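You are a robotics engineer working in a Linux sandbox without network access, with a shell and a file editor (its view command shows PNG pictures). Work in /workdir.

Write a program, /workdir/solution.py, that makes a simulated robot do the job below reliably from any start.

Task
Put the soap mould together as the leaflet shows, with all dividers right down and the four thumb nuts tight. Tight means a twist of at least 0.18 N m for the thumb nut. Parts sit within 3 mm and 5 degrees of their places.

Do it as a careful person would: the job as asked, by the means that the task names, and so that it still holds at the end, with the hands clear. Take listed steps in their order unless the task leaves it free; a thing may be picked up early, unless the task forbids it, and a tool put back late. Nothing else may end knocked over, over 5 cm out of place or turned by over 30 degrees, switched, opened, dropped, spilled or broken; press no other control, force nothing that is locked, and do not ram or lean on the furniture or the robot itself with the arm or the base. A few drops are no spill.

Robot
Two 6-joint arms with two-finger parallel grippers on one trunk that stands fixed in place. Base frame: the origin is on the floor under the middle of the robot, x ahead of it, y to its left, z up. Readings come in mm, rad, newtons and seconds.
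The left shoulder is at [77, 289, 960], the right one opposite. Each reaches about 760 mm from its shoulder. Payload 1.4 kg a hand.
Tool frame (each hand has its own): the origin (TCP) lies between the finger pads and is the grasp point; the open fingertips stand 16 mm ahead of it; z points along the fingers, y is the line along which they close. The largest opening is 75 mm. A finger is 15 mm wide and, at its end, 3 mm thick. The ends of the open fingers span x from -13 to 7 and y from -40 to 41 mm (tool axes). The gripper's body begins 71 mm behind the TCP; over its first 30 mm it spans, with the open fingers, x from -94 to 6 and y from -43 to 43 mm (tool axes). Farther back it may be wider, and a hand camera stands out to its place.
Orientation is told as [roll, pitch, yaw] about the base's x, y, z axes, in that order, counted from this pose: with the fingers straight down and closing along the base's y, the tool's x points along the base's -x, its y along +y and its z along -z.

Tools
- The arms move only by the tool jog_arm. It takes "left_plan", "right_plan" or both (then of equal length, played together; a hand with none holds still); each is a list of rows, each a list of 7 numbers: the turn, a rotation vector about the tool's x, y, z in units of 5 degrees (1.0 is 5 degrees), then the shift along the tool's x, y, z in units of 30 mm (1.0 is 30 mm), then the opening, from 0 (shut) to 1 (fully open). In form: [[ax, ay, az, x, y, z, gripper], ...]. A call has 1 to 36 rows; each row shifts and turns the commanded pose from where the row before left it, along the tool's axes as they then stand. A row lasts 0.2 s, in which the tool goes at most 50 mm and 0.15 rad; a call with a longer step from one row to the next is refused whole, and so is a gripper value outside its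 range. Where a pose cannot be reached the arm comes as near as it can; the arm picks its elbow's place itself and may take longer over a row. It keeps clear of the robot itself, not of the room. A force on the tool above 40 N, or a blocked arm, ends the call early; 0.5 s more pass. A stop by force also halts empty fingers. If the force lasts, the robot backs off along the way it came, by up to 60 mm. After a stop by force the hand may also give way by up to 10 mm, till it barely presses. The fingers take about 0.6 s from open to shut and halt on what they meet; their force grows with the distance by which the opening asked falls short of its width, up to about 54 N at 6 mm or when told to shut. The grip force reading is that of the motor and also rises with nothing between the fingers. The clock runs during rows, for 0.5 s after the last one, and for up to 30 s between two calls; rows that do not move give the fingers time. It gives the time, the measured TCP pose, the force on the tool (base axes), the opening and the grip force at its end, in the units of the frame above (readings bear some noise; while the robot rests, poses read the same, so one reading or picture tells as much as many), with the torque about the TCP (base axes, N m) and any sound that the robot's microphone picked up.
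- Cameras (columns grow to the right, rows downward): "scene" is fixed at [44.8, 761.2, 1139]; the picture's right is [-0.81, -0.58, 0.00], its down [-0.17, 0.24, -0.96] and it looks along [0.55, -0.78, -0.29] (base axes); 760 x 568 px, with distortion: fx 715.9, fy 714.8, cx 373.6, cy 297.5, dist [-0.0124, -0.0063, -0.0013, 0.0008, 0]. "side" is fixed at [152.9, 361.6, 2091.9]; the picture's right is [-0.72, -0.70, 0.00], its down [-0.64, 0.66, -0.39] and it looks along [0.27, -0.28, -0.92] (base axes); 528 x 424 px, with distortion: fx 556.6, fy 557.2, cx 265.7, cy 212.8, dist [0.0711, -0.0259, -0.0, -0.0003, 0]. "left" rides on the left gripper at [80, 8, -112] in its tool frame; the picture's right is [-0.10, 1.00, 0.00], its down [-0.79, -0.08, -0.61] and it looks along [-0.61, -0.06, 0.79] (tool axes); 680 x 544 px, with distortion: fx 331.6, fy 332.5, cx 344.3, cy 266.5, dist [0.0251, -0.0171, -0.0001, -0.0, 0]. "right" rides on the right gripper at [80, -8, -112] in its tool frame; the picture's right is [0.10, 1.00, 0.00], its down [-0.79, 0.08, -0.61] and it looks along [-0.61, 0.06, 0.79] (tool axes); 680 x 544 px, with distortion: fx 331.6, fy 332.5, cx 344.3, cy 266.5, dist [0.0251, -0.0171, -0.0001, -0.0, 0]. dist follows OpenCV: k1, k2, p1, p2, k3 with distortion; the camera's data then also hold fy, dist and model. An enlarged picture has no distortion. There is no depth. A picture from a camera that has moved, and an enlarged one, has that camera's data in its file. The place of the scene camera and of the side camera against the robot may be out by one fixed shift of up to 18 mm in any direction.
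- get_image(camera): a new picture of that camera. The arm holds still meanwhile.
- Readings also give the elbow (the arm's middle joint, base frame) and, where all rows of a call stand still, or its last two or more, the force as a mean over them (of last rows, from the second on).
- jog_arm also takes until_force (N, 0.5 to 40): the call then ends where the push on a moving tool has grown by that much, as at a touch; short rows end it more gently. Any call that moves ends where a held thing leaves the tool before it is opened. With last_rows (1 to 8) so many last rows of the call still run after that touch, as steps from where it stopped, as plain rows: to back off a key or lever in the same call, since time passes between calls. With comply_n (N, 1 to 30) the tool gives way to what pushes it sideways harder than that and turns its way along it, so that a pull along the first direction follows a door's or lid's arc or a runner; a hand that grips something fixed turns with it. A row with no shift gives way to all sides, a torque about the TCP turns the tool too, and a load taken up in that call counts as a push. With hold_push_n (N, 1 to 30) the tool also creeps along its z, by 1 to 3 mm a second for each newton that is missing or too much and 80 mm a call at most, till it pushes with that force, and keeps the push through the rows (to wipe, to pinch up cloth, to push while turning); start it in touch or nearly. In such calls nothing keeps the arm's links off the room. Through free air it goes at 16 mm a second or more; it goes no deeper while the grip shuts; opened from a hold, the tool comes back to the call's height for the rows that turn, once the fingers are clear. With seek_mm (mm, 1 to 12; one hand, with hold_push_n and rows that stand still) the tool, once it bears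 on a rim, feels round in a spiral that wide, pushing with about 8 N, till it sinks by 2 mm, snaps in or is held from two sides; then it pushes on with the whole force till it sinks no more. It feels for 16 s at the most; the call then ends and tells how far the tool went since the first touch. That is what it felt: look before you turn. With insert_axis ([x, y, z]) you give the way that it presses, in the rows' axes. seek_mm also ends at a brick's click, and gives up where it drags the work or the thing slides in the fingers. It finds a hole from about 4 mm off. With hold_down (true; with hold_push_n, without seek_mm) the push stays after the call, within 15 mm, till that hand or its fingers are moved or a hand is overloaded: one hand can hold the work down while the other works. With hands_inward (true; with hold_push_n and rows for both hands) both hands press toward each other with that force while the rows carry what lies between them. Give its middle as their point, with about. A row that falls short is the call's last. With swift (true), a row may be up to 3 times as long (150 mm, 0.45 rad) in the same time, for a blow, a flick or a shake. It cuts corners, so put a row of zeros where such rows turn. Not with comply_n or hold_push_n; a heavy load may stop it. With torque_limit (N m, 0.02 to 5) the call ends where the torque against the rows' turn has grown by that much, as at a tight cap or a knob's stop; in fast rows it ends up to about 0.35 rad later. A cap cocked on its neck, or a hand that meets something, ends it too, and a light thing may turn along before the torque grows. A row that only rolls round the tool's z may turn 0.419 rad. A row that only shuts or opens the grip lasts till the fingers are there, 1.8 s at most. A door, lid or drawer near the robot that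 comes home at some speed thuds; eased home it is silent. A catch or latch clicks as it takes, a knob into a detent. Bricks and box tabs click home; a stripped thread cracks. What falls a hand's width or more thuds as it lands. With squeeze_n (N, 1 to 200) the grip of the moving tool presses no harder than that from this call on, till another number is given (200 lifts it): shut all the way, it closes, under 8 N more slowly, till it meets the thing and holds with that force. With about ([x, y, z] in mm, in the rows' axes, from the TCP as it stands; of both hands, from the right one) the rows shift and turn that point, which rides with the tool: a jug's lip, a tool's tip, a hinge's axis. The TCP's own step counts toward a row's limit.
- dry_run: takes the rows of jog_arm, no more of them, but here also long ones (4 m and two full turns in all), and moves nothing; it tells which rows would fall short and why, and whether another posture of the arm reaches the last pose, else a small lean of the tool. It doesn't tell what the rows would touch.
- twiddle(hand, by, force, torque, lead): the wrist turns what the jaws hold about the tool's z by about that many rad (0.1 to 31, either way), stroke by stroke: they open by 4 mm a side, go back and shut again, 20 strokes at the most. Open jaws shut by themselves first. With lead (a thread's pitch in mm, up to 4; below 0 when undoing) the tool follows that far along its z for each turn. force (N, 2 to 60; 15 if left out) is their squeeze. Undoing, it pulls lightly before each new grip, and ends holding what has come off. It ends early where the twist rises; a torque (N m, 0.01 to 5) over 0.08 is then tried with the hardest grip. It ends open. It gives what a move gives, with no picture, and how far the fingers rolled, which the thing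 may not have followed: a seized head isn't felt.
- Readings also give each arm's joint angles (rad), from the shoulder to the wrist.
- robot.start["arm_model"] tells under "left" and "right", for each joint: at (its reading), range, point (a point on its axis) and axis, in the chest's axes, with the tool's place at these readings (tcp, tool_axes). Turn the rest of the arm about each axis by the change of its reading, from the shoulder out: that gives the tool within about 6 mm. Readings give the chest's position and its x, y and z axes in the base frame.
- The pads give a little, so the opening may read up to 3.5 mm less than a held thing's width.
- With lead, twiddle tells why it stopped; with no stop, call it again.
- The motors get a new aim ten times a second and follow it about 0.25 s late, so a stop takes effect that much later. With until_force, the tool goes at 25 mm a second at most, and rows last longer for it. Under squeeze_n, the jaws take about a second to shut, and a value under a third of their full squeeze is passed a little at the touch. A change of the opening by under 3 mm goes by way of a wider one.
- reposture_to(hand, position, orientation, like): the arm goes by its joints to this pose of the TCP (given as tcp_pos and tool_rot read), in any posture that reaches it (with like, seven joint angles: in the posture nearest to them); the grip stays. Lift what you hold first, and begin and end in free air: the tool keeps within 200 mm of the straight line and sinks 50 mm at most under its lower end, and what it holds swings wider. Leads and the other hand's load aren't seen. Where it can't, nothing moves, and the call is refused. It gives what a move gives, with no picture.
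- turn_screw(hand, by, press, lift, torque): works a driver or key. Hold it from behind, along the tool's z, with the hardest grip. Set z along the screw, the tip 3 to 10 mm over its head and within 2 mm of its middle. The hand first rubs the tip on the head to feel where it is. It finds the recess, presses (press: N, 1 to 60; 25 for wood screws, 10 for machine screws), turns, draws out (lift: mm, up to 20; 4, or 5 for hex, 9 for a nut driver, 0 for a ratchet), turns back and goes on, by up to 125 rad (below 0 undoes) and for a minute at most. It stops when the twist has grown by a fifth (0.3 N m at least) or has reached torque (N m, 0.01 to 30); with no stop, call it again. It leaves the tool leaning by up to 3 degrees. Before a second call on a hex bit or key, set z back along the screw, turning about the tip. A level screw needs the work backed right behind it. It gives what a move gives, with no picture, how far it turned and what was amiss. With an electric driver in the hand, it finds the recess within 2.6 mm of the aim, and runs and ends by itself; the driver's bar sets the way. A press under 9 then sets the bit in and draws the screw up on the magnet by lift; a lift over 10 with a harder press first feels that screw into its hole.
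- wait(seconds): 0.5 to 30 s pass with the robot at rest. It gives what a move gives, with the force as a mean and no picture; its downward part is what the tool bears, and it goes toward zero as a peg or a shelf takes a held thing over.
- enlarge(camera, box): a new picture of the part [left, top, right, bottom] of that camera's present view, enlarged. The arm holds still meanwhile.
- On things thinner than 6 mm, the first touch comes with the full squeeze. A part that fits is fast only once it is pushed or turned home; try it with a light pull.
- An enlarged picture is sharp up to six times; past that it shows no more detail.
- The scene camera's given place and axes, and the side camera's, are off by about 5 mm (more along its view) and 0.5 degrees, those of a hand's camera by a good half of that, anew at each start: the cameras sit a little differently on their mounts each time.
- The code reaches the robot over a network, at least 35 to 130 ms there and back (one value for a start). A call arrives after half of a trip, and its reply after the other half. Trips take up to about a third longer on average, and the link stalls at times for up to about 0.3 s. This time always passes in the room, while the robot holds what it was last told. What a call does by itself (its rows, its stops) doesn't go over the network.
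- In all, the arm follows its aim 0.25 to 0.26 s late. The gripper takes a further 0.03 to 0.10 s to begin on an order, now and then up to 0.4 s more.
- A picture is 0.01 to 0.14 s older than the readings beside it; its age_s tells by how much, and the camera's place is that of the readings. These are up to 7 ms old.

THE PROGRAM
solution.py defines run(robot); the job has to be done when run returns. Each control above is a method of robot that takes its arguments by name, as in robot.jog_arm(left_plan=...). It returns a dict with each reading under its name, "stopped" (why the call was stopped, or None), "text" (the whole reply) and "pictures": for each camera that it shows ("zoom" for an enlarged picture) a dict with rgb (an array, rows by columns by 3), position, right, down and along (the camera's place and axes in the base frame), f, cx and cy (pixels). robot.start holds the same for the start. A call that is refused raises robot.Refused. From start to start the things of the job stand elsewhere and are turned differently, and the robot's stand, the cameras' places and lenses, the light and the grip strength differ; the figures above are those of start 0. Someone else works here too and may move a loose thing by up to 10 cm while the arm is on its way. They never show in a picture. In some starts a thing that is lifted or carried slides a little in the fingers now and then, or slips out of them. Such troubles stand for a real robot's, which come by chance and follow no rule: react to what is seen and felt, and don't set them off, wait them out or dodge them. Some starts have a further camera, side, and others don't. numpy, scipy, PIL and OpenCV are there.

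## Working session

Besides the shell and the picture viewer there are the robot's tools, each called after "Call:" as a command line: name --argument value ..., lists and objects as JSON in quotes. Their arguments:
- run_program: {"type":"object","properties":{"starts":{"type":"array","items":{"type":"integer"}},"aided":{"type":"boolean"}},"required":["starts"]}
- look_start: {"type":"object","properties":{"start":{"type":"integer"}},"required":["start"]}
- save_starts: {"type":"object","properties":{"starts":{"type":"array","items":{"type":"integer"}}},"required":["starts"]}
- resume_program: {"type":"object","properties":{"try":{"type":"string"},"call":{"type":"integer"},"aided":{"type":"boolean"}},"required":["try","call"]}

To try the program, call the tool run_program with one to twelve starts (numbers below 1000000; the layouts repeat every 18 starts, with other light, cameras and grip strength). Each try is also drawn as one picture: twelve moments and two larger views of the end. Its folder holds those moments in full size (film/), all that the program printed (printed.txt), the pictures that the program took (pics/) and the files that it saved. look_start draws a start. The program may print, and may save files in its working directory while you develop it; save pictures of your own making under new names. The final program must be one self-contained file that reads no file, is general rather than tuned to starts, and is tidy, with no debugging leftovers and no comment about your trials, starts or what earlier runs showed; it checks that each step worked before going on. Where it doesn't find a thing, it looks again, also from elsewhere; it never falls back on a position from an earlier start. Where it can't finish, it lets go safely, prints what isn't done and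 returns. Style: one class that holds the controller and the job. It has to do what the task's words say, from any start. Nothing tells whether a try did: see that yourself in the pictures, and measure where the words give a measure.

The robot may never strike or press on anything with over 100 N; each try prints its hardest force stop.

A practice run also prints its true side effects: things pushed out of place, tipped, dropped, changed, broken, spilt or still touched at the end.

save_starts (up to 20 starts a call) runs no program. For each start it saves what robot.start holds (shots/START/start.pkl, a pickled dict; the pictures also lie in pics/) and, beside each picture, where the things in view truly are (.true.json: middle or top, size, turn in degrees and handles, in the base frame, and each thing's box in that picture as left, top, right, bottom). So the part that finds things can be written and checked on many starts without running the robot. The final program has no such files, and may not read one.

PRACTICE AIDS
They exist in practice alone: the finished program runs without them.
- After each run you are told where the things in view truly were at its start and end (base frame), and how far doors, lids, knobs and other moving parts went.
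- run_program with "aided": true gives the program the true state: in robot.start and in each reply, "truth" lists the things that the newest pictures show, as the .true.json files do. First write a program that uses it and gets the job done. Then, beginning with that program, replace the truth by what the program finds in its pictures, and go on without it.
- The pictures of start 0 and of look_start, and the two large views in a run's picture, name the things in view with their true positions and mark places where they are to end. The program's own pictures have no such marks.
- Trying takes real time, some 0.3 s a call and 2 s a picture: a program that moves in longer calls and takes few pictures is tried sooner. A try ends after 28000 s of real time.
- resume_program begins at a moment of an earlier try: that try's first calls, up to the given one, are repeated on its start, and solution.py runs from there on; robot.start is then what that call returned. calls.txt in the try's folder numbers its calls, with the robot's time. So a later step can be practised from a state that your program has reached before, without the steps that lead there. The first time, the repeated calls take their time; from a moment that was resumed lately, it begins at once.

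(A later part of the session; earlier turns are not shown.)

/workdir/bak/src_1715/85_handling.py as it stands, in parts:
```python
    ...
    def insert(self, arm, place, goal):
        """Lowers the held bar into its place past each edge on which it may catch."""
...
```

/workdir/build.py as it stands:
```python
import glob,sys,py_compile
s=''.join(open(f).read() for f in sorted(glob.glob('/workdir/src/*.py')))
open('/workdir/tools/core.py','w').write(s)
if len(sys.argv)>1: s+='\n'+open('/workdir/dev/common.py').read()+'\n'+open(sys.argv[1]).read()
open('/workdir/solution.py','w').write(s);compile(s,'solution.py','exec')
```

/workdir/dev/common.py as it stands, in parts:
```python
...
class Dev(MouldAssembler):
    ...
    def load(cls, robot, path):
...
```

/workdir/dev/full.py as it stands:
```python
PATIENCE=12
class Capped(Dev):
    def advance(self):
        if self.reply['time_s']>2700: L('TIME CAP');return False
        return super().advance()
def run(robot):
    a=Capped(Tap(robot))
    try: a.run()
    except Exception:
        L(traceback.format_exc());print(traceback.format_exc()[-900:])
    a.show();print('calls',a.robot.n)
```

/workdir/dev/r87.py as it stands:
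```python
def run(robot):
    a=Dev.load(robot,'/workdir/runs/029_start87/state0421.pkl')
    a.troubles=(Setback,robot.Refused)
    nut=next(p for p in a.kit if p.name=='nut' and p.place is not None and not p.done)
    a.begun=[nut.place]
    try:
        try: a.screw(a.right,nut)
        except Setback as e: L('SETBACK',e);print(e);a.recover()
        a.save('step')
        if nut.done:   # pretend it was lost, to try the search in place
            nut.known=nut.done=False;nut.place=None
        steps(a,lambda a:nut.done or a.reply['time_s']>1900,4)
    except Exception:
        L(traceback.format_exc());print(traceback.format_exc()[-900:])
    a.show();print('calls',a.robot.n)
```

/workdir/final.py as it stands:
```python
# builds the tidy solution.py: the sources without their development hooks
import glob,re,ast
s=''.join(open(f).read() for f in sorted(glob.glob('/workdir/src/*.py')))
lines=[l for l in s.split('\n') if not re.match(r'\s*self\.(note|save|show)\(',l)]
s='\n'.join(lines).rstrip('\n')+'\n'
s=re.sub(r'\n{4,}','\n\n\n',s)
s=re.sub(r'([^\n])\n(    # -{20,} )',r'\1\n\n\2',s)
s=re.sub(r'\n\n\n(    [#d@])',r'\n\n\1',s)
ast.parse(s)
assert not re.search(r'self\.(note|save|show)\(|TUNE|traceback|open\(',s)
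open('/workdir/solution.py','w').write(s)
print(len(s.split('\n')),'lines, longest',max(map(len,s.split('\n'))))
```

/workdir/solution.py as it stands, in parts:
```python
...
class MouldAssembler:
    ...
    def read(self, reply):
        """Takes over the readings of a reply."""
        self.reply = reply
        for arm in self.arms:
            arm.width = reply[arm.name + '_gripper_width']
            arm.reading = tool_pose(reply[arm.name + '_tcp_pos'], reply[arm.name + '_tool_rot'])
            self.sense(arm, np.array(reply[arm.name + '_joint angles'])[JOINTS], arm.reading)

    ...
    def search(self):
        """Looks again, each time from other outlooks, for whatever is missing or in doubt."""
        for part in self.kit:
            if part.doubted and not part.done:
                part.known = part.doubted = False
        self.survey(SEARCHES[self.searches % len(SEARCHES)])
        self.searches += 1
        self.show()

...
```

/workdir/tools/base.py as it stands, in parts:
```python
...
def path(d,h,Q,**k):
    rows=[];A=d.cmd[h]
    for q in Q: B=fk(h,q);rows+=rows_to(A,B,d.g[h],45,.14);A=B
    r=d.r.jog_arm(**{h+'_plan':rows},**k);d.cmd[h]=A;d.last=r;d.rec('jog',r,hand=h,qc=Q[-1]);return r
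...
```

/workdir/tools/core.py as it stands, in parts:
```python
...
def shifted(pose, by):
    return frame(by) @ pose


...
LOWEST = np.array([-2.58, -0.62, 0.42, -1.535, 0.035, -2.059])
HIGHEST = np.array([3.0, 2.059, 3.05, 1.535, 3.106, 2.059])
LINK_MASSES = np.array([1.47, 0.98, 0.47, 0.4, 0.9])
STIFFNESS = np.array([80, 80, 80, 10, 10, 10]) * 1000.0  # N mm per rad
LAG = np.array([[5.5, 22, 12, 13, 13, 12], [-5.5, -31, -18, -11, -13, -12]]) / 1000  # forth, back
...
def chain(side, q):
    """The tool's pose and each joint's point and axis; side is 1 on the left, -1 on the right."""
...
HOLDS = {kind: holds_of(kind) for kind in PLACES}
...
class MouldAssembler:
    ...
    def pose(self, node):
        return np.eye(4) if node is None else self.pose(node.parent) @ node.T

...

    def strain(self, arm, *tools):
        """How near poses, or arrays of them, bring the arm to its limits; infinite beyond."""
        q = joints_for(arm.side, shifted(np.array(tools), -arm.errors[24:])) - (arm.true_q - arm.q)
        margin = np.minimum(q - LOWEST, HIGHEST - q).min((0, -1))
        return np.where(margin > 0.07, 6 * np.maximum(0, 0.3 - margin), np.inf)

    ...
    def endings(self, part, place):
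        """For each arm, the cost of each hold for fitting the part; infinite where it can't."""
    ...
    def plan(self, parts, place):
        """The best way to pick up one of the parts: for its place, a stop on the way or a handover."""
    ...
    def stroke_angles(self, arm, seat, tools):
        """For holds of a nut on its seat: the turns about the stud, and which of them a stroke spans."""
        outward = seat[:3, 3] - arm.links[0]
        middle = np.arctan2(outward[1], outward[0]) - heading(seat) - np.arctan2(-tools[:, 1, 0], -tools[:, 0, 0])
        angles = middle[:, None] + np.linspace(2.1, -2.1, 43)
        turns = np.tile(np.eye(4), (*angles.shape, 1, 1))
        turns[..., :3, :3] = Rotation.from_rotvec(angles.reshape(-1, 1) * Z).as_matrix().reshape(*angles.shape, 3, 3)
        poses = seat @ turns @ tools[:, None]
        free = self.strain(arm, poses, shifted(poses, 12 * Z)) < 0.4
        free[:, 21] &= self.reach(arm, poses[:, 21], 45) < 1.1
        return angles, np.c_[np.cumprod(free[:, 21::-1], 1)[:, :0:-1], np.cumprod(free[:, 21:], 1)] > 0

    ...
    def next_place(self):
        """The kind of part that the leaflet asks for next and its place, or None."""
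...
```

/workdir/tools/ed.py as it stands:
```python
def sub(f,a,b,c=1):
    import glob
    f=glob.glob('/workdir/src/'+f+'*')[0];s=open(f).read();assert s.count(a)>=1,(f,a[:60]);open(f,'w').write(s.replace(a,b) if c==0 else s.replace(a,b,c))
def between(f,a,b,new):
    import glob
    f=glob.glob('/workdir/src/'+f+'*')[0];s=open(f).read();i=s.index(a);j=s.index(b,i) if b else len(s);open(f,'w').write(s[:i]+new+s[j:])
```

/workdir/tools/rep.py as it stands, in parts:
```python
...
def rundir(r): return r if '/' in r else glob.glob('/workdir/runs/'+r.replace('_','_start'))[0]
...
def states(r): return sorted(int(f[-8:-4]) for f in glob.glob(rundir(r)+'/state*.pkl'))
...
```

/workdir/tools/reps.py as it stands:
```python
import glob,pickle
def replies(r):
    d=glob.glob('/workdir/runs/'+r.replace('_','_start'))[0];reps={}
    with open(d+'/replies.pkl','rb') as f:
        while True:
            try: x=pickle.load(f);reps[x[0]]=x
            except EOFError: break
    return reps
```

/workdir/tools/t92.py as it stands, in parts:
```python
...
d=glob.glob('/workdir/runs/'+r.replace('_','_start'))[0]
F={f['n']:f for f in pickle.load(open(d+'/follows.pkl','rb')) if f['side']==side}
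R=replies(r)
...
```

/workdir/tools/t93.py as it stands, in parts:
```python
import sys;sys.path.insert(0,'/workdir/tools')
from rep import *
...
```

```bash
cd /workdir && grep -v "  go " runs/030_start87/log.txt | cut -c1-170 | head -90
```

```text
424 1248.7 drifted False [13.96  6.59 10.51]
425 1252.8 drifted True [ -1.49  -0.31 -12.63]
431 1274.3 stroke 25.2 0.11 [-5.72  7.94  5.5 ]
432 1279.8 drifted False [19.39 14.75 29.66]
433 1286.8 drifted True [ 3.58  2.7  11.71]
438 1305.2 stroke 25.0 0.07 [ 0.64 -0.44  0.72]
439 1310.6 drifted False [22.35 16.51 31.83]
440 1318.3 drifted True [-1.88  0.12  5.85]
445 1338.2 stroke 25.0 0.09 [ 0.68  0.2  -0.41]
446 1343.8 drifted False [12.4   6.21  8.75]
448 1357.1 stroke 24.6 0.15 [ 1.17 -2.97 -2.07]
449 1362.5 drifted False [8.2  4.   8.07]
450 1365.5 drifted True [1.68 0.34 5.79]
455 1382.3 stroke 23.7 0.12 [ 1.84 -1.87  4.04]
457 1386.3 look right ba 0.68/30 SHAKEN base nut table right
457 1386.3 nut 4.21132400707134 (0.8983728479778486, 34) [450.64  61.16] -1.5531879299912985
459 1400.4 stroke 24.1 0.14 [-4.31  0.09  1.12]
461 1416.6 stroke 24.1 0.13 [-1.7   0.96  0.97]
462 1422.0 drifted False [-2.54  0.53 -5.1 ]
464 1433.1 stroke 24.1 0.1 [-2.43 -1.22  0.3 ]
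466 1447.6 stroke 23.9 0.15 [-0.64  1.5   3.91]
468 1463.5 stroke 24.1 0.11 [ 0.29 -0.25  1.55]
470 1467.5 look right ba 0.71/29 SHAKEN base table right
470 1467.5 nut 2.242231560887504 (0.8814387581730679, 34) [448.72  59.87] -1.5679990677081053
472 1480.4 stroke 23.9 0.13 [-3.56  0.43  4.19]
474 1497.3 stroke 24.1 0.08 [-0.74  0.96  4.32]
476 1512.2 stroke 24.1 0.08 [-0.58  0.76  4.25]
478 1527.5 stroke 24.1 0.12 [0.88 0.57 2.58]
482 1543.3 stopped 24.1 0.587020152731796 -2.479224971104202
484 1547.1 look right ba 0.73/29 SHAKEN base table right
484 1547.1 nut 0.16188390502185257 (0.8979175404304474, 34) [446.68  58.64] -1.582128661846342
485 1549.5 tighten 0.13 0.0 37.2 2.133 [  8. -31.   8. -14.  16.  12.]
486 1551.1 tighten 0.11 0.0 37.2 2.078 [  8.  10.   6. -12.  15.  14.]
487 1552.8 tighten 0.08 0.0 37.2 2.017 [  6.  -9.  -6. -10.  13.  12.]
488 1554.6 tighten 0.32 0.06 23.9 1.978 [  7.  12. -10.  19.  23.  31.]
489 1556.2 tighten 0.43 0.17 23.9 1.919 [  7.  16. -13.  23.  23.  32.]
490 1557.9 tighten 0.43 0.29 23.9 1.869 [  8.  19. -21.  32.  28.  42.]
491 1559.5 tighten 0.45 0.33 23.9 1.811 [  7.  21. -26.  37.  27.  43.]
495 saved step
497 1569.5 look left ba 0.73/219 en 0.68/118 nu 0.71/41
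498 1569.5 look right ba 0.80/140
500 1574.0 look left ba 0.46/129
501 1574.0 look right ba 0.84/102
503 1579.4 look left ba 0.63/86
504 1579.4 look right ba 0.79/41 en 0.73/56
506 1582.8 look left ba 0.75/102
507 1582.8 look right ba 0.88/57
507 1582.8 in place nut 0.96 [ 0.15 -0.09  0.2 ]
   board True [519.2  80.9 745.8] [ -0.3  -0.  -88.2] 0 
   base True [446.1  58.7 761.7] [ -0.3  -0.  -90.6] 0 
   end True [448.4 180.4 781.8] [ -0.3  -0.3 179.5] 6 DONE
   end True [445.8 -62.8 781.9] [ 0.2  0.3 -0.8] 6 DONE
   side True [508.   56.7 781.4] [-0.3  0.  89.3] 6 DONE
   side True [387.1  58.3 782.2] [  0.4   0.  -90.7] 6 DONE
   long divider True [447.5  57.7 789.9] [ -0.2   0.  -90.7] 6 DONE
   short divider True [447.2  20.1 789.8] [ 0.3  0.2 -0.9] 6 DONE
   short divider True [448.2  94.8 789.8] [ 0.1  0.3 -0.8] 6 DONE
   nut True [529.7 179.  809.8] [ -0.6  -0.  -90.6] 0 DONE
   nut True [365.6 180.5 810.6] [ -0.4   0.1 -90.6] 0 DONE
   nut True [527.2 -63.1 810. ] [ -0.3  -0.  -90.6] 0 
   nut True [ 511.1 -369.3  751.5] [ -11.8   89.6 -108.6] 0 
507 saved step
510 1592.0 look right ba 0.89/64
510 1592.0 nut 0.3302268996164841 (0.8840111921181107, 32) [447.58  59.99] -1.5805812155198526
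516 1604.0 stopped 25.2 0.3302268996164841 -0.04058641837752619
518 1606.8 look right ba 0.80/41
518 1606.8 nut 0.38205319589832243 (0.8429720031502755, 33) [448.07  59.7 ] -1.5802807957346676
519 1609.1 tighten 0.09 0.0 37.2 2.185 [  5. -37.  11. -14.  11.  13.]
520 1610.7 tighten 0.12 0.0 37.2 2.121 [-3. 14.  2. -9. 12.  9.]
521 1612.3 tighten 0.07 0.0 37.2 2.063 [-7. 16. -9.  8. 13. 14.]
522 1614.1 tighten 0.49 0.13 24.6 2.041 [  2.  14.  -6. -16.  24.  49.]
523 1615.7 tighten 0.51 0.26 24.6 1.988 [-0. 15. -2. 10. 26. 56.]
524 1617.4 tighten 0.6 0.44 24.6 1.93 [  0.  17. -10.  12.  26.  58.]
528 saved step
   board True [519.3  80.9 745.8] [ -0.2  -0.  -88.2] 0 
   base True [448.1  59.7 761.7] [ -0.3  -0.  -90.5] 0 
   end True [450.3 181.4 781.8] [ -0.3  -0.3 179.6] 6 DONE
   end True [447.8 -61.7 782. ] [ 0.2  0.3 -0.7] 6 DONE
   side True [509.9  57.8 781.4] [-0.2  0.  89.4] 6 DONE
   side True [389.1  59.3 782.2] [  0.4   0.  -90.6] 6 DONE
   long divider True [449.3  58.7 789.9] [ -0.2  -0.  -90.7] 6 DONE
   short divider True [449.2  21.2 789.9] [ 0.3  0.2 -0.9] 6 DONE
   short divider True [450.   95.8 789.8] [ 0.2  0.3 -0.7] 6 DONE
   nut True [531.5 180.  809.8] [ -0.6  -0.1 -90.5] 0 DONE
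   nut True [367.4 181.5 810.6] [ -0.4   0.1 -90.5] 0 DONE
   nut True [529.3 -62.2 810.2] [ -0.7   0.  -90.5] 0 DONE
   nut True [ 511.1 -369.3  751.5] [ -11.6   89.6 -108.5] 0 
   board True [519.3  80.9 745.8] [ -0.2  -0.  -88.2] 0 
   base True [448.1  59.7 761.7] [ -0.3  -0.  -90.5] 0 
   end True [450.3 181.4 781.8] [ -0.3  -0.3 179.6] 6 DONE
```

```bash
cd /workdir && cat > tools/t95.py <<'EOF'
import sys,glob,pickle,re;sys.path.insert(0,'/workdir/tools')
from core import *
np.set_printoptions(suppress=True,linewidth=200,precision=3)
d=glob.glob('/workdir/runs/'+sys.argv[1].replace('_','_start'))[0]
for f in pickle.load(open(d+'/follows.pkl','rb')):
    if int(sys.argv[2])<=f['n']<=int(sys.argv[3]):
        T=chain(f['side'],f['aim'])[0];sh=np.array([60+20,300*f['side'],960])
        print(f['n'],len(f['path']),'aim',f['aim'],'miss',((f['path'][-1]-f['q'])*1000).round().astype(int),'minel %.2f'%f['path'][:,2].min(),'reach %.0f'%np.linalg.norm(T[:3,3]-[77,289*f['side'],960]))
EOF
python3 tools/t95.py 030_87 422 470; python3 - <<'EOF'
import sys;sys.path.insert(0,'/workdir/tools')
import pickle
f=open('/workdir/runs/030_start87/replies.pkl','rb')
while True:
    try: n,k,a,r=pickle.load(f)
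    except EOFError: break
    if n in(432,439): print(n,r['text'][:900])
EOF
```

```text
423 36 aim [0.501 0.704 1.42  0.332 1.576 0.06 ] miss [-4  5 -5  2 -3 -2] minel 0.79 reach 537
424 10 aim [ 0.398  1.129  0.69   1.134  1.04  -1.321] miss [ 2 12  6 54 -6 -8] minel 0.70 reach 542
425 16 aim [ 0.392  1.134  0.73   1.137  1.037 -1.324] miss [  1 -22 -10  12   4   9] minel 0.70 reach 535
426 12 aim [ 0.398  1.059  0.629  1.203  1.059 -1.306] miss [ -1  30  70 -49   3   2] minel 0.64 reach 536
429 36 aim [ 0.4    1.119  0.673  1.143  1.06  -1.304] miss [ -1   6 -30  25   1   2] minel 0.57 reach 542
430 8 aim [ 0.402  1.117  0.726  1.094  1.061 -1.304] miss [  1 -12  -7  12   2   4] minel 0.68 reach 544
431 20 aim [0.599 1.124 0.699 1.144 2.097 1.436] miss [-4 19 -9 43 -5 13] minel 0.71 reach 543
432 20 aim [ 0.398  1.11   0.692  1.139  1.042 -1.316] miss [-1 51  4 79 16 -5] minel 0.71 reach 540
433 30 aim [ 0.392  1.11   0.69   1.139  1.06  -1.318] miss [ -1  -2  38 -23   0   1] minel 0.70 reach 541
434 5 aim [ 0.391  1.118  0.637  1.192  1.063 -1.311] miss [  0   2   9 -13   2   2] minel 0.64 reach 537
436 8 aim [ 0.4    1.058  0.67   1.152  1.063 -1.31 ] miss [-1 19 -1  4  0  1] minel 0.63 reach 541
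437 16 aim [ 0.401  1.11   0.724  1.099  1.053 -1.31 ] miss [  0  -5 -18  11   0   1] minel 0.65 reach 543
438 20 aim [0.599 1.124 0.71  1.133 2.098 1.436] miss [ -5  13 -13   9 -12  10] minel 0.71 reach 543
439 20 aim [ 0.397  1.11   0.702  1.129  1.042 -1.316] miss [ -2  50  12  87  15 -11] minel 0.71 reach 541
440 33 aim [ 0.391  1.11   0.714  1.129  1.06  -1.318] miss [ -1  15 -18  -3  -2  -3] minel 0.70 reach 539
441 9 aim [ 0.39   1.129  0.642  1.188  1.052 -1.319] miss [ 0  0  3 -1  2 -2] minel 0.65 reach 538
443 6 aim [ 0.399  1.058  0.654  1.157  1.062 -1.319] miss [-2 28 -7 12  0 -4] minel 0.63 reach 543
444 19 aim [ 0.401  1.122  0.707  1.105  1.052 -1.319] miss [ 0 -1  2  7  2 -2] minel 0.66 reach 545
445 20 aim [0.598 1.135 0.711 1.13  2.096 1.435] miss [-3  5 -8  8 -7  9] minel 0.71 reach 544
446 20 aim [ 0.397  1.124  0.704  1.125  1.042 -1.319] miss [ 1 13 14 45 -9 -9] minel 0.71 reach 541
447 14 aim [ 0.39   1.121  0.708  1.125  1.039 -1.321] miss [ -1 -11  -5  10  -8  -2] minel 0.70 reach 541
448 20 aim [0.595 1.126 0.713 1.137 2.094 1.435] miss [ -4  22 -38  23   3  10] minel 0.71 reach 542
449 20 aim [ 0.396  1.112  0.706  1.13   1.037 -1.32 ] miss [  3  22 -12  44  -4  -6] minel 0.71 reach 540
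450 11 aim [ 0.39   1.112  0.703  1.13   1.034 -1.322] miss [-1  4  5 -5 -4  0] minel 0.71 reach 540
451 7 aim [ 0.397  1.123  0.647  1.188  1.031 -1.313] miss [ -3   8 -11   7  -3  -1] minel 0.65 reach 537
453 7 aim [ 0.401  1.122  0.656  1.158  1.032 -1.313] miss [ -1  -3 -33  27  -3  -1] minel 0.64 reach 542
454 6 aim [ 0.401  1.056  0.709  1.106  1.032 -1.313] miss [ 0 16  9 -4 -3 -1] minel 0.69 reach 544
455 20 aim [0.599 1.115 0.712 1.124 2.088 1.435] miss [ -3  27 -37  15  -9   9] minel 0.71 reach 545
456 12 aim [ 0.459  0.78   1.367  0.4    1.384 -0.24 ] miss [  2  16 -22   8   0 -14] minel 0.89 reach 536
458 8 aim [ 0.385  1.045  0.859  1.042  1.03  -1.302] miss [  1  15 -27  19  -1  -3] minel 0.86 reach 532
459 20 aim [0.595 1.068 0.811 1.089 2.089 1.458] miss [ -7  17 -25  32  12  13] minel 0.81 reach 537
460 20 aim [ 0.392  1.046  0.854  1.047  1.035 -1.301] miss [  1  12 -32  28  -2 -10] minel 0.86 reach 532
461 20 aim [0.595 1.063 0.814 1.085 2.089 1.458] miss [ -4  12 -23  29   5  17] minel 0.82 reach 537
462 20 aim [ 0.392  1.046  0.855  1.046  1.035 -1.301] miss [  2   7 -26  22  -2  -9] minel 0.86 reach 532
463 6 aim [ 0.386  1.041  0.858  1.043  1.032 -1.303] miss [  0   2 -11   2  -3  -4] minel 0.86 reach 532
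464 20 aim [0.595 1.065 0.807 1.088 2.089 1.458] miss [-5  3 -9 11 12  6] minel 0.82 reach 538
465 20 aim [ 0.392  1.047  0.85   1.046  1.033 -1.303] miss [  3   8 -15   8   7  -4] minel 0.86 reach 533
466 20 aim [0.595 1.065 0.81  1.083 2.089 1.458] miss [-2 -2 15 -6  6 12] minel 0.82 reach 538
467 20 aim [ 0.392  1.048  0.851  1.044  1.033 -1.303] miss [  3   7 -20  13   4  -5] minel 0.86 reach 533
468 20 aim [0.595 1.065 0.812 1.082 2.089 1.458] miss [ -2  16 -30  24   4  10] minel 0.82 reach 538
469 12 aim [ 0.458  0.754  1.424  0.368  1.392 -0.225] miss [  4   9 -12   6   5 -11] minel 0.97 reach 529
432 time_s: 1279.8
left_tcp_pos: [280.7, 421.1, 1018.9]
left_tool_rot: [0.005, -0.187, -0.003]
left_force: [1.1, -1.4, -1.3]
left_wrist_torque: [-0.04, -0.06, 0.06]
left_gripper_width: 0.0
left_grasp_force: 35.0
left_joint angles: [-0.476, -0.073, 0.0, 1.724, 1.323, 1.491, -0.471]
left_elbow: [61.1, 300.0, 1222.9]
right_tcp_pos: [566.3, -30.4, 877.5]
right_tool_rot: [-0.246, -0.586, 1.882]
right_force: [-11.0, -3.2, 2.0]
right_wrist_torque: [-0.05, 0.07, -0.07]
right_gripper_width: 37.0
right_grasp_force: 0.2
right_joint angles: [0.405, 1.052, 0.0, 0.702, 1.04, 1.033, -1.306]
right_elbow: [289.0, -202.1, 1091.0]
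right joints allow a turn about the tool's z of: [0.349, -0.698]
chest position: [-0.0, -0.1, 960.2]
chest axes: [[1.0, 0.0, 0.0], [0.0, 1.0, 0.0], [0.0, 0.0, 1.0]]
439 time_s: 1310.6
left_tcp_pos: [280.7, 421.7, 1019.9]
left_tool_rot: [0.009, -0.188, -0.004]
left_force: [0.7, -0.5, -1.2]
left_wrist_torque: [-0.04, -0.1, 0.05]
left_gripper_width: 0.0
left_grasp_force: 35.3
left_joint angles: [-0.478, -0.075, 0.0, 1.721, 1.323, 1.492, -0.473]
left_elbow: [59.8, 300.2, 1223.0]
right_tcp_pos: [569.1, -28.6, 879.6]
right_tool_rot: [-0.262, -0.588, 1.887]
right_force: [-11.2, -2.6, 2.5]
right_wrist_torque: [-0.02, 0.1, -0.11]
right_gripper_width: 36.8
right_grasp_force: 0.0
right_joint angles: [0.405, 1.052, 0.0, 0.695, 1.03, 1.035, -1.3]
right_elbow: [289.0, -202.1, 1091.1]
right joints allow a turn about the tool's z of: [0.349, -0.698]
chest position: [-0.0, -0.1, 960.2]
chest axes: [[1.0, 0.0, 0.0], [0.0, 1.0, 0.0], [0.0, 0.0, 1.0]]
```

```bash
cd /workdir && cat > /tmp/e3.py <<'EOF'
import sys;sys.path.insert(0,'/workdir/tools')
from ed import *
sub('50',"def strain(self, arm, *tools):","def strain(self, arm, *tools, lowest=LOWEST):")
sub('50',"margin = np.minimum(q - LOWEST, HIGHEST - q)","margin = np.minimum(q - lowest, HIGHEST - q)")
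sub('87',"free = self.strain(arm, poses, shifted(poses, 12 * Z)) < 0.4","free = self.strain(arm, poses, shifted(poses, 12 * Z), lowest=UNSTRETCHED) < 0.4")
sub('10',"HIGHEST = np.array([3.0, 2.059, 3.05, 1.535, 3.106, 2.059])\n","HIGHEST = np.array([3.0, 2.059, 3.05, 1.535, 3.106, 2.059])\nUNSTRETCHED = LOWEST + [0, 0, 0.18, 0, 0, 0]  # a nearly straight arm strays from quick moves\n")
EOF
python3 /tmp/e3.py && python3 build.py dev/full.py && cat > tools/t96.py <<'EOF'
import sys,time;sys.path.insert(0,'/workdir/tools')
from rep import *
for r in sys.argv[1:]:
    S=states(r)
    for l in open(rundir(r)+'/log.txt'):
        w=l.split()
        if len(w)>3 and w[2]=='plan' and w[3]=='nut' and int(w[0]) in S:
            a=load(r,int(w[0]));kind,place=a.next_place()
            seat=a.pose(a.base)@place
            if seat[0,3]<470: continue
            parts=[p for p in a.kit if p.name=='nut' and p.known and not p.done and p.place is None]
            t=time.time();take=a.plan(parts,place)
            e=a.endings(parts[0],place);arm=min(a.arms,key=lambda x:e[x].min());hold=HOLDS['nut'].tools[e[arm].argmin()]
            ang,sp=a.stroke_angles(arm,seat,hold[None])
            print(r,w[0],seat[:2,3].round(),'old',w[4],w[5],w[6],w[-1][:5],'| new',*( (take.arm.name,take.direct,round(take.cost,1),round(np.arcsin(take.hold[0,2]),2)) if take else [None]),'| screw',arm.name,'lean %.2f'%np.arccos(-hold[2,2]),sp.sum(),'%.1f'%e[arm].min(),flush=True)
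EOF
cd tools; export OMP_NUM_THREADS=1 OPENBLAS_NUM_THREADS=1; (timeout 280 python3 t96.py 029_90 029_93 029_89 028_72 028_79 029_91 > /tmp/a.txt 2>&1 &) ; timeout 280 python3 t96.py 028_80 028_75 028_73 028_77 028_74 029_87 > /tmp/b.txt 2>&1; sleep 3; cat /tmp/a.txt /tmp/b.txt
```

```text
029_90 278 [550. 141.] old right False 3.9 0.523 | new right False 3.9 0.52 | screw left lean 0.52 25 1.7
029_90 290 [549. 142.] old left True 1.6 0.523 | new left True 1.7 0.52 | screw left lean 0.52 25 1.7
029_90 476 [ 558. -100.] old right True 1.6 0.086 | new right True 1.8 0.09 | screw right lean 0.52 23 1.8
029_93 284 [552. 152.] old right False 3.9 0.523 | new right False 3.9 0.52 | screw left lean 0.52 25 1.7
029_93 298 [550. 153.] old left True 1.5 0.523 | new left True 1.7 0.52 | screw left lean 0.52 25 1.7
029_93 495 [558. -85.] old right True 1.7 0.523 | new right True 1.8 0.52 | screw right lean 0.52 23 1.8
029_89 410 [512. 187.] old right False 3.4 0.261 | new right False 3.4 0.26 | screw left lean 0.26 37 0.8
029_89 422 [512. 188.] old left True 1.4 0.393 | new left True 1.4 0.39 | screw left lean 0.26 37 0.8
029_89 563 [516. -56.] old right True 1.1 0.261 | new right True 1.6 0.52 | screw right lean 0.52 27 1.6
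028_72 326 [557. 140.] old right False 3.9 0.523 | new right False 4.0 0.52 | screw left lean 0.52 23 1.8
028_72 340 [556. 142.] old left True 1.6 0.523 | new left True 1.8 0.52 | screw left lean 0.52 23 1.8
028_72 496 [562. -98.] old right True 1.7 0.086 | new right True 1.8 0.09 | screw right lean 0.52 23 1.8
028_79 386 [516.  72.] old right True 2.7 0.523 | new right False 3.9 0.52 | screw left lean 0.52 25 1.7
028_79 577 [ 519. -161.] old right True 0.8 0.261 | new right True 0.8 0.26 | screw right lean 0.26 37 0.8
029_91 317 [509. 167.] old right False 3.5 0.261 | new right False 3.5 0.26 | screw left lean 0.26 36 0.8
029_91 329 [509. 168.] old left True 1.4 -0.39 | new left True 1.4 -0.39 | screw left lean 0.26 36 0.8
029_91 475 [506. -74.] old right True 0.9 0.261 | new right True 1.1 0.26 | screw right lean 0.26 27 1.1
028_80 303 [505. 189.] old right False 3.4 0.261 | new right False 3.4 0.26 | screw left lean 0.26 36 0.8
028_80 317 [505. 190.] old left True 1.4 0.489 | new left True 1.4 0.49 | screw left lean 0.26 36 0.8
028_80 460 [514. -56.] old right True 1.6 0.523 | new right True 1.7 0.52 | screw right lean 0.52 25 1.7
028_75 285 [554. 147.] old right False 3.9 0.523 | new right False 3.9 0.52 | screw left lean 0.52 25 1.7
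028_75 301 [555. 148.] old left True 1.6 0.523 | new left True 1.7 0.52 | screw left lean 0.52 25 1.7
028_75 480 [559. -88.] old right True 1.6 0.523 | new right True 1.8 0.52 | screw right lean 0.52 23 1.8
028_73 353 [515. 171.] old right False 3.5 0.261 | new right False 3.5 0.26 | screw left lean 0.26 36 0.8
028_73 365 [515. 173.] old left True 1.5 0.489 | new left True 1.5 0.49 | screw left lean 0.26 36 0.8
028_73 390 [514. 173.] old left True 1.5 0.086 | new left True 1.5 0.09 | screw left lean 0.26 36 0.8
028_73 399 [514. 173.] old left True 1.4 0.252 | new left True 1.4 0.25 | screw left lean 0.26 36 0.8
028_73 552 [512. -73.] old right True 0.9 0.261 | new right True 1.1 0.26 | screw right lean 0.26 27 1.1
028_77 266 [505. 133.] old right False 3.7 0.523 | new right False 3.7 0.52 | screw left lean 0.26 36 0.8
028_77 280 [504. 134.] old left True 1.5 0.523 | new left True 1.5 0.52 | screw left lean 0.26 36 0.8
028_77 420 [ 511. -109.] old right True 0.8 0.261 | new right True 0.8 0.26 | screw right lean 0.26 35 0.8
028_74 350 [522. 128.] old right False 3.7 0.523 | new right False 3.7 0.52 | screw left lean 0.26 33 0.9
028_74 364 [519. 130.] old left True 1.5 0.523 | new left True 1.5 0.52 | screw left lean 0.26 33 0.9
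028_74 517 [ 532. -111.] old right True 0.9 0.261 | new right True 1.3 0.26 | screw right lean 0.26 23 1.3
029_87 239 [527. 182.] old right False 3.5 0.261 | new right False 3.5 0.26 | screw left lean 0.26 35 0.8
029_87 251 [527. 186.] old left True 1.5 0.489 | new left True 1.5 0.49 | screw left lean 0.26 35 0.8
029_87 396 [537. -59.] old right True 1.4 0.261 | new right True 1.7 0.52 | screw right lean 0.52 25 1.7
029_87 451 [533. -57.] old right False 9.3 1.308 | new right False 9.8 1.31 | screw right lean 0.52 25 1.7
029_87 478 [534. -57.] old right True 1.3 0.261 | new right True 1.7 0.52 | screw right lean 0.52 25 1.7
029_87 641 [539. -54.] old right True 1.6 0.393 | new right True 1.7 0.39 | screw right lean 0.52 25 1.7
029_87 811 [544. -51.] old right True 1.7 0.393 | new right True 1.8 0.39 | screw right lean 0.52 23 1.8
```

```bash
cd /workdir && rm -rf bak/src_031 && cp -r src bak/src_031 && python3 final.py && cp solution.py bak/final_b.py && python3 -c "
import ast,sys
s=open('solution.py').read();ast.parse(s);print(len(s.splitlines()),max(map(len,s.splitlines())))
import importlib.util
sp=importlib.util.spec_from_file_location('s','solution.py');m=importlib.util.module_from_spec(sp);sp.loader.exec_module(m);print(m.PATIENCE)
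"; grep -n "self.note(\|self.save(\|self.show(\|traceback\|open(" solution.py; diff bak/final_a.py solution.py; sed -n 1,30p solution.py
```

```text
2465 lines, longest 120
2464 120
25
98a99
> UNSTRETCHED = LOWEST + [0, 0, 0.18, 0, 0, 0]  # a nearly straight arm strays from quick moves
598c599
<         self.misses = []
---
>         self.misses, self.snags, self.begun = [], [], []  # holds that failed, spots that may be taken, places tried
1165a1167,1179
>     def find_in_place(self, part, views):
>         """Tells whether a lost part has stayed in a place that one of its kind was taken to."""
>         for place in PLACES[part.name]:
>             if any(each is place for each in self.begun) and not any(each.place is place for each in self.kit):
>                 seat = self.pose(self.base) @ place
>                 trial = self.trial(part, views, shifted(seat, 4 * (part.name == 'nut') * Z))
>                 off = step_between(seat, trial.pose)[:3]
>                 if trial.merit > 0.65 and np.all(abs(off) < (5, 5, 11)):
>                     self.put(part, self.base, shifted(seat, np.clip(off[2], 0, 6) * Z), [1, 1, 2, 0.02, 0.02, 0.001])
>                     part.known, part.doubted, part.place = True, False, place
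>                     return True
>         return False
> 
1197c1211
<     def strain(self, arm, *tools):
---
>     def strain(self, arm, *tools, lowest=LOWEST):
1200c1214
<         margin = np.minimum(q - LOWEST, HIGHEST - q).min((0, -1))
---
>         margin = np.minimum(q - lowest, HIGHEST - q).min((0, -1))
1487c1501
<             if not part.known and self.board.known:
---
>             if not part.known and self.board.known and not self.find_in_place(part, views):
1698a1713,1714
>         for snag in self.snags[-4:]:
>             centres = centres[np.linalg.norm((centres - snag)[:, :2], axis=1) > 40]
1812a1829,1830
>         if nut and not part.doubted and view.seen[part][1] < 12:
>             return True  # it is hidden behind the mould, so the fingers will have to tell
1818a1837
>             self.snags.append(pose[:3, 3])
1939a1959
>             self.snags.append(spot[:3, 3])
2097a2118
>         self.begun.append(place)
2147c2168
<         free = self.strain(arm, poses, shifted(poses, 12 * Z)) < 0.4
---
>         free = self.strain(arm, poses, shifted(poses, 12 * Z), lowest=UNSTRETCHED) < 0.4
2161a2183,2186
>     def around(self, nut, hold, angle, sunk=0.0):
>         """The hand's pose around a nut on its stud."""
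>         return self.pose(self.base) @ nut.place @ frame((self.lift_of(nut) - sunk) * Z, turn(Z, angle)) @ hold
> 
2164d2188
<         seat = self.pose(self.base) @ nut.place @ frame(self.lift_of(nut) * Z)
2166,2167c2190
<         poses = [seat @ frame(-share * sinking * Z, turn(Z, start + share * (end - start))) @ hold
<                  for share in shares]
---
>         poses = [self.around(nut, hold, start + share * (end - start), share * sinking) for share in shares]
2175,2176c2198,2199
<         """Turns the open hand to an angle; where its aim has drifted off the nut, sets that anew."""
<         arm.opening = NUT_OPENING
---
>         """Turns the open hand to an angle; where it ends off the nut, centres it, at need with a fresh aim."""
>         arm.opening, goal = NUT_OPENING, self.around(nut, hold, angle)
2178,2181c2201,2208
<         seat = self.pose(self.base) @ nut.place @ frame(self.lift_of(nut) * Z)
<         if np.linalg.norm((arm.T @ inverse(hold) - seat)[:3, 3]) > 5:
<             self.regain(arm)
<             self.swing(arm, nut, hold, self.bearing(arm, nut, hold, middle), angle)
---
>         for again in (False, True):
>             if np.linalg.norm(step_between(arm.T, goal)[:3]) < 5:
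>                 break
>             if again:
>                 self.line(arm, shifted(goal, 14 * Z), 4)
>                 self.regain(arm)
>                 self.line(arm, shifted(goal, 12 * Z), 2)
>             self.line(arm, goal, 2, learn=0.6)
2194c2221
<             if seen[nut][0] > 0.5 - 0.1 * again and self.lift_of(nut) < 7.5:
---
>             if seen[nut][0] > 0.5 - 0.1 * again and self.lift_of(nut) < 10:
2241a2269
>         self.line(arm, self.around(nut, hold, np.clip(self.bearing(arm, nut, hold, middle), last, first)), 8)
"""Puts the soap mould together with two soft arms and their hand cameras.

One Kalman filter holds the errors of both arms and the poses of all parts. Every picture
refines it by fitting the parts' known edges, so that the hands can be placed relative to the
parts far better than their readings allow. Lengths are in mm and angles in rad.
"""
import contextlib
import itertools

import cv2
import numpy as np
from scipy.interpolate import interp1d
from scipy.linalg import block_diag
from scipy.spatial import ConvexHull, KDTree
from scipy.spatial.transform import Rotation

X, Y, Z = np.eye(3)
PIVOT = np.array([450.0, 0.0, 780.0])  # small motions are written as twists about this point


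class Record:
    """A plain bundle of named values."""

    def __init__(self, **values):
        vars(self).update(values)


class Setback(Exception):
    """A step that did not go as planned."""
```

```bash
cd /workdir && cat > /tmp/e4.py <<'EOF'
import sys;sys.path.insert(0,'/workdir/tools')
from ed import *
sub('90',"                part.known = part.doubted = False\n","                part.known, part.doubted, part.place = False, False, None\n")
EOF
python3 /tmp/e4.py && rm -rf bak/src_031 && cp -r src bak/src_031 && python3 final.py && cp solution.py bak/final_b.py && python3 -c "import ast;ast.parse(open('solution.py').read())"
```

```text
2465 lines, longest 120
```

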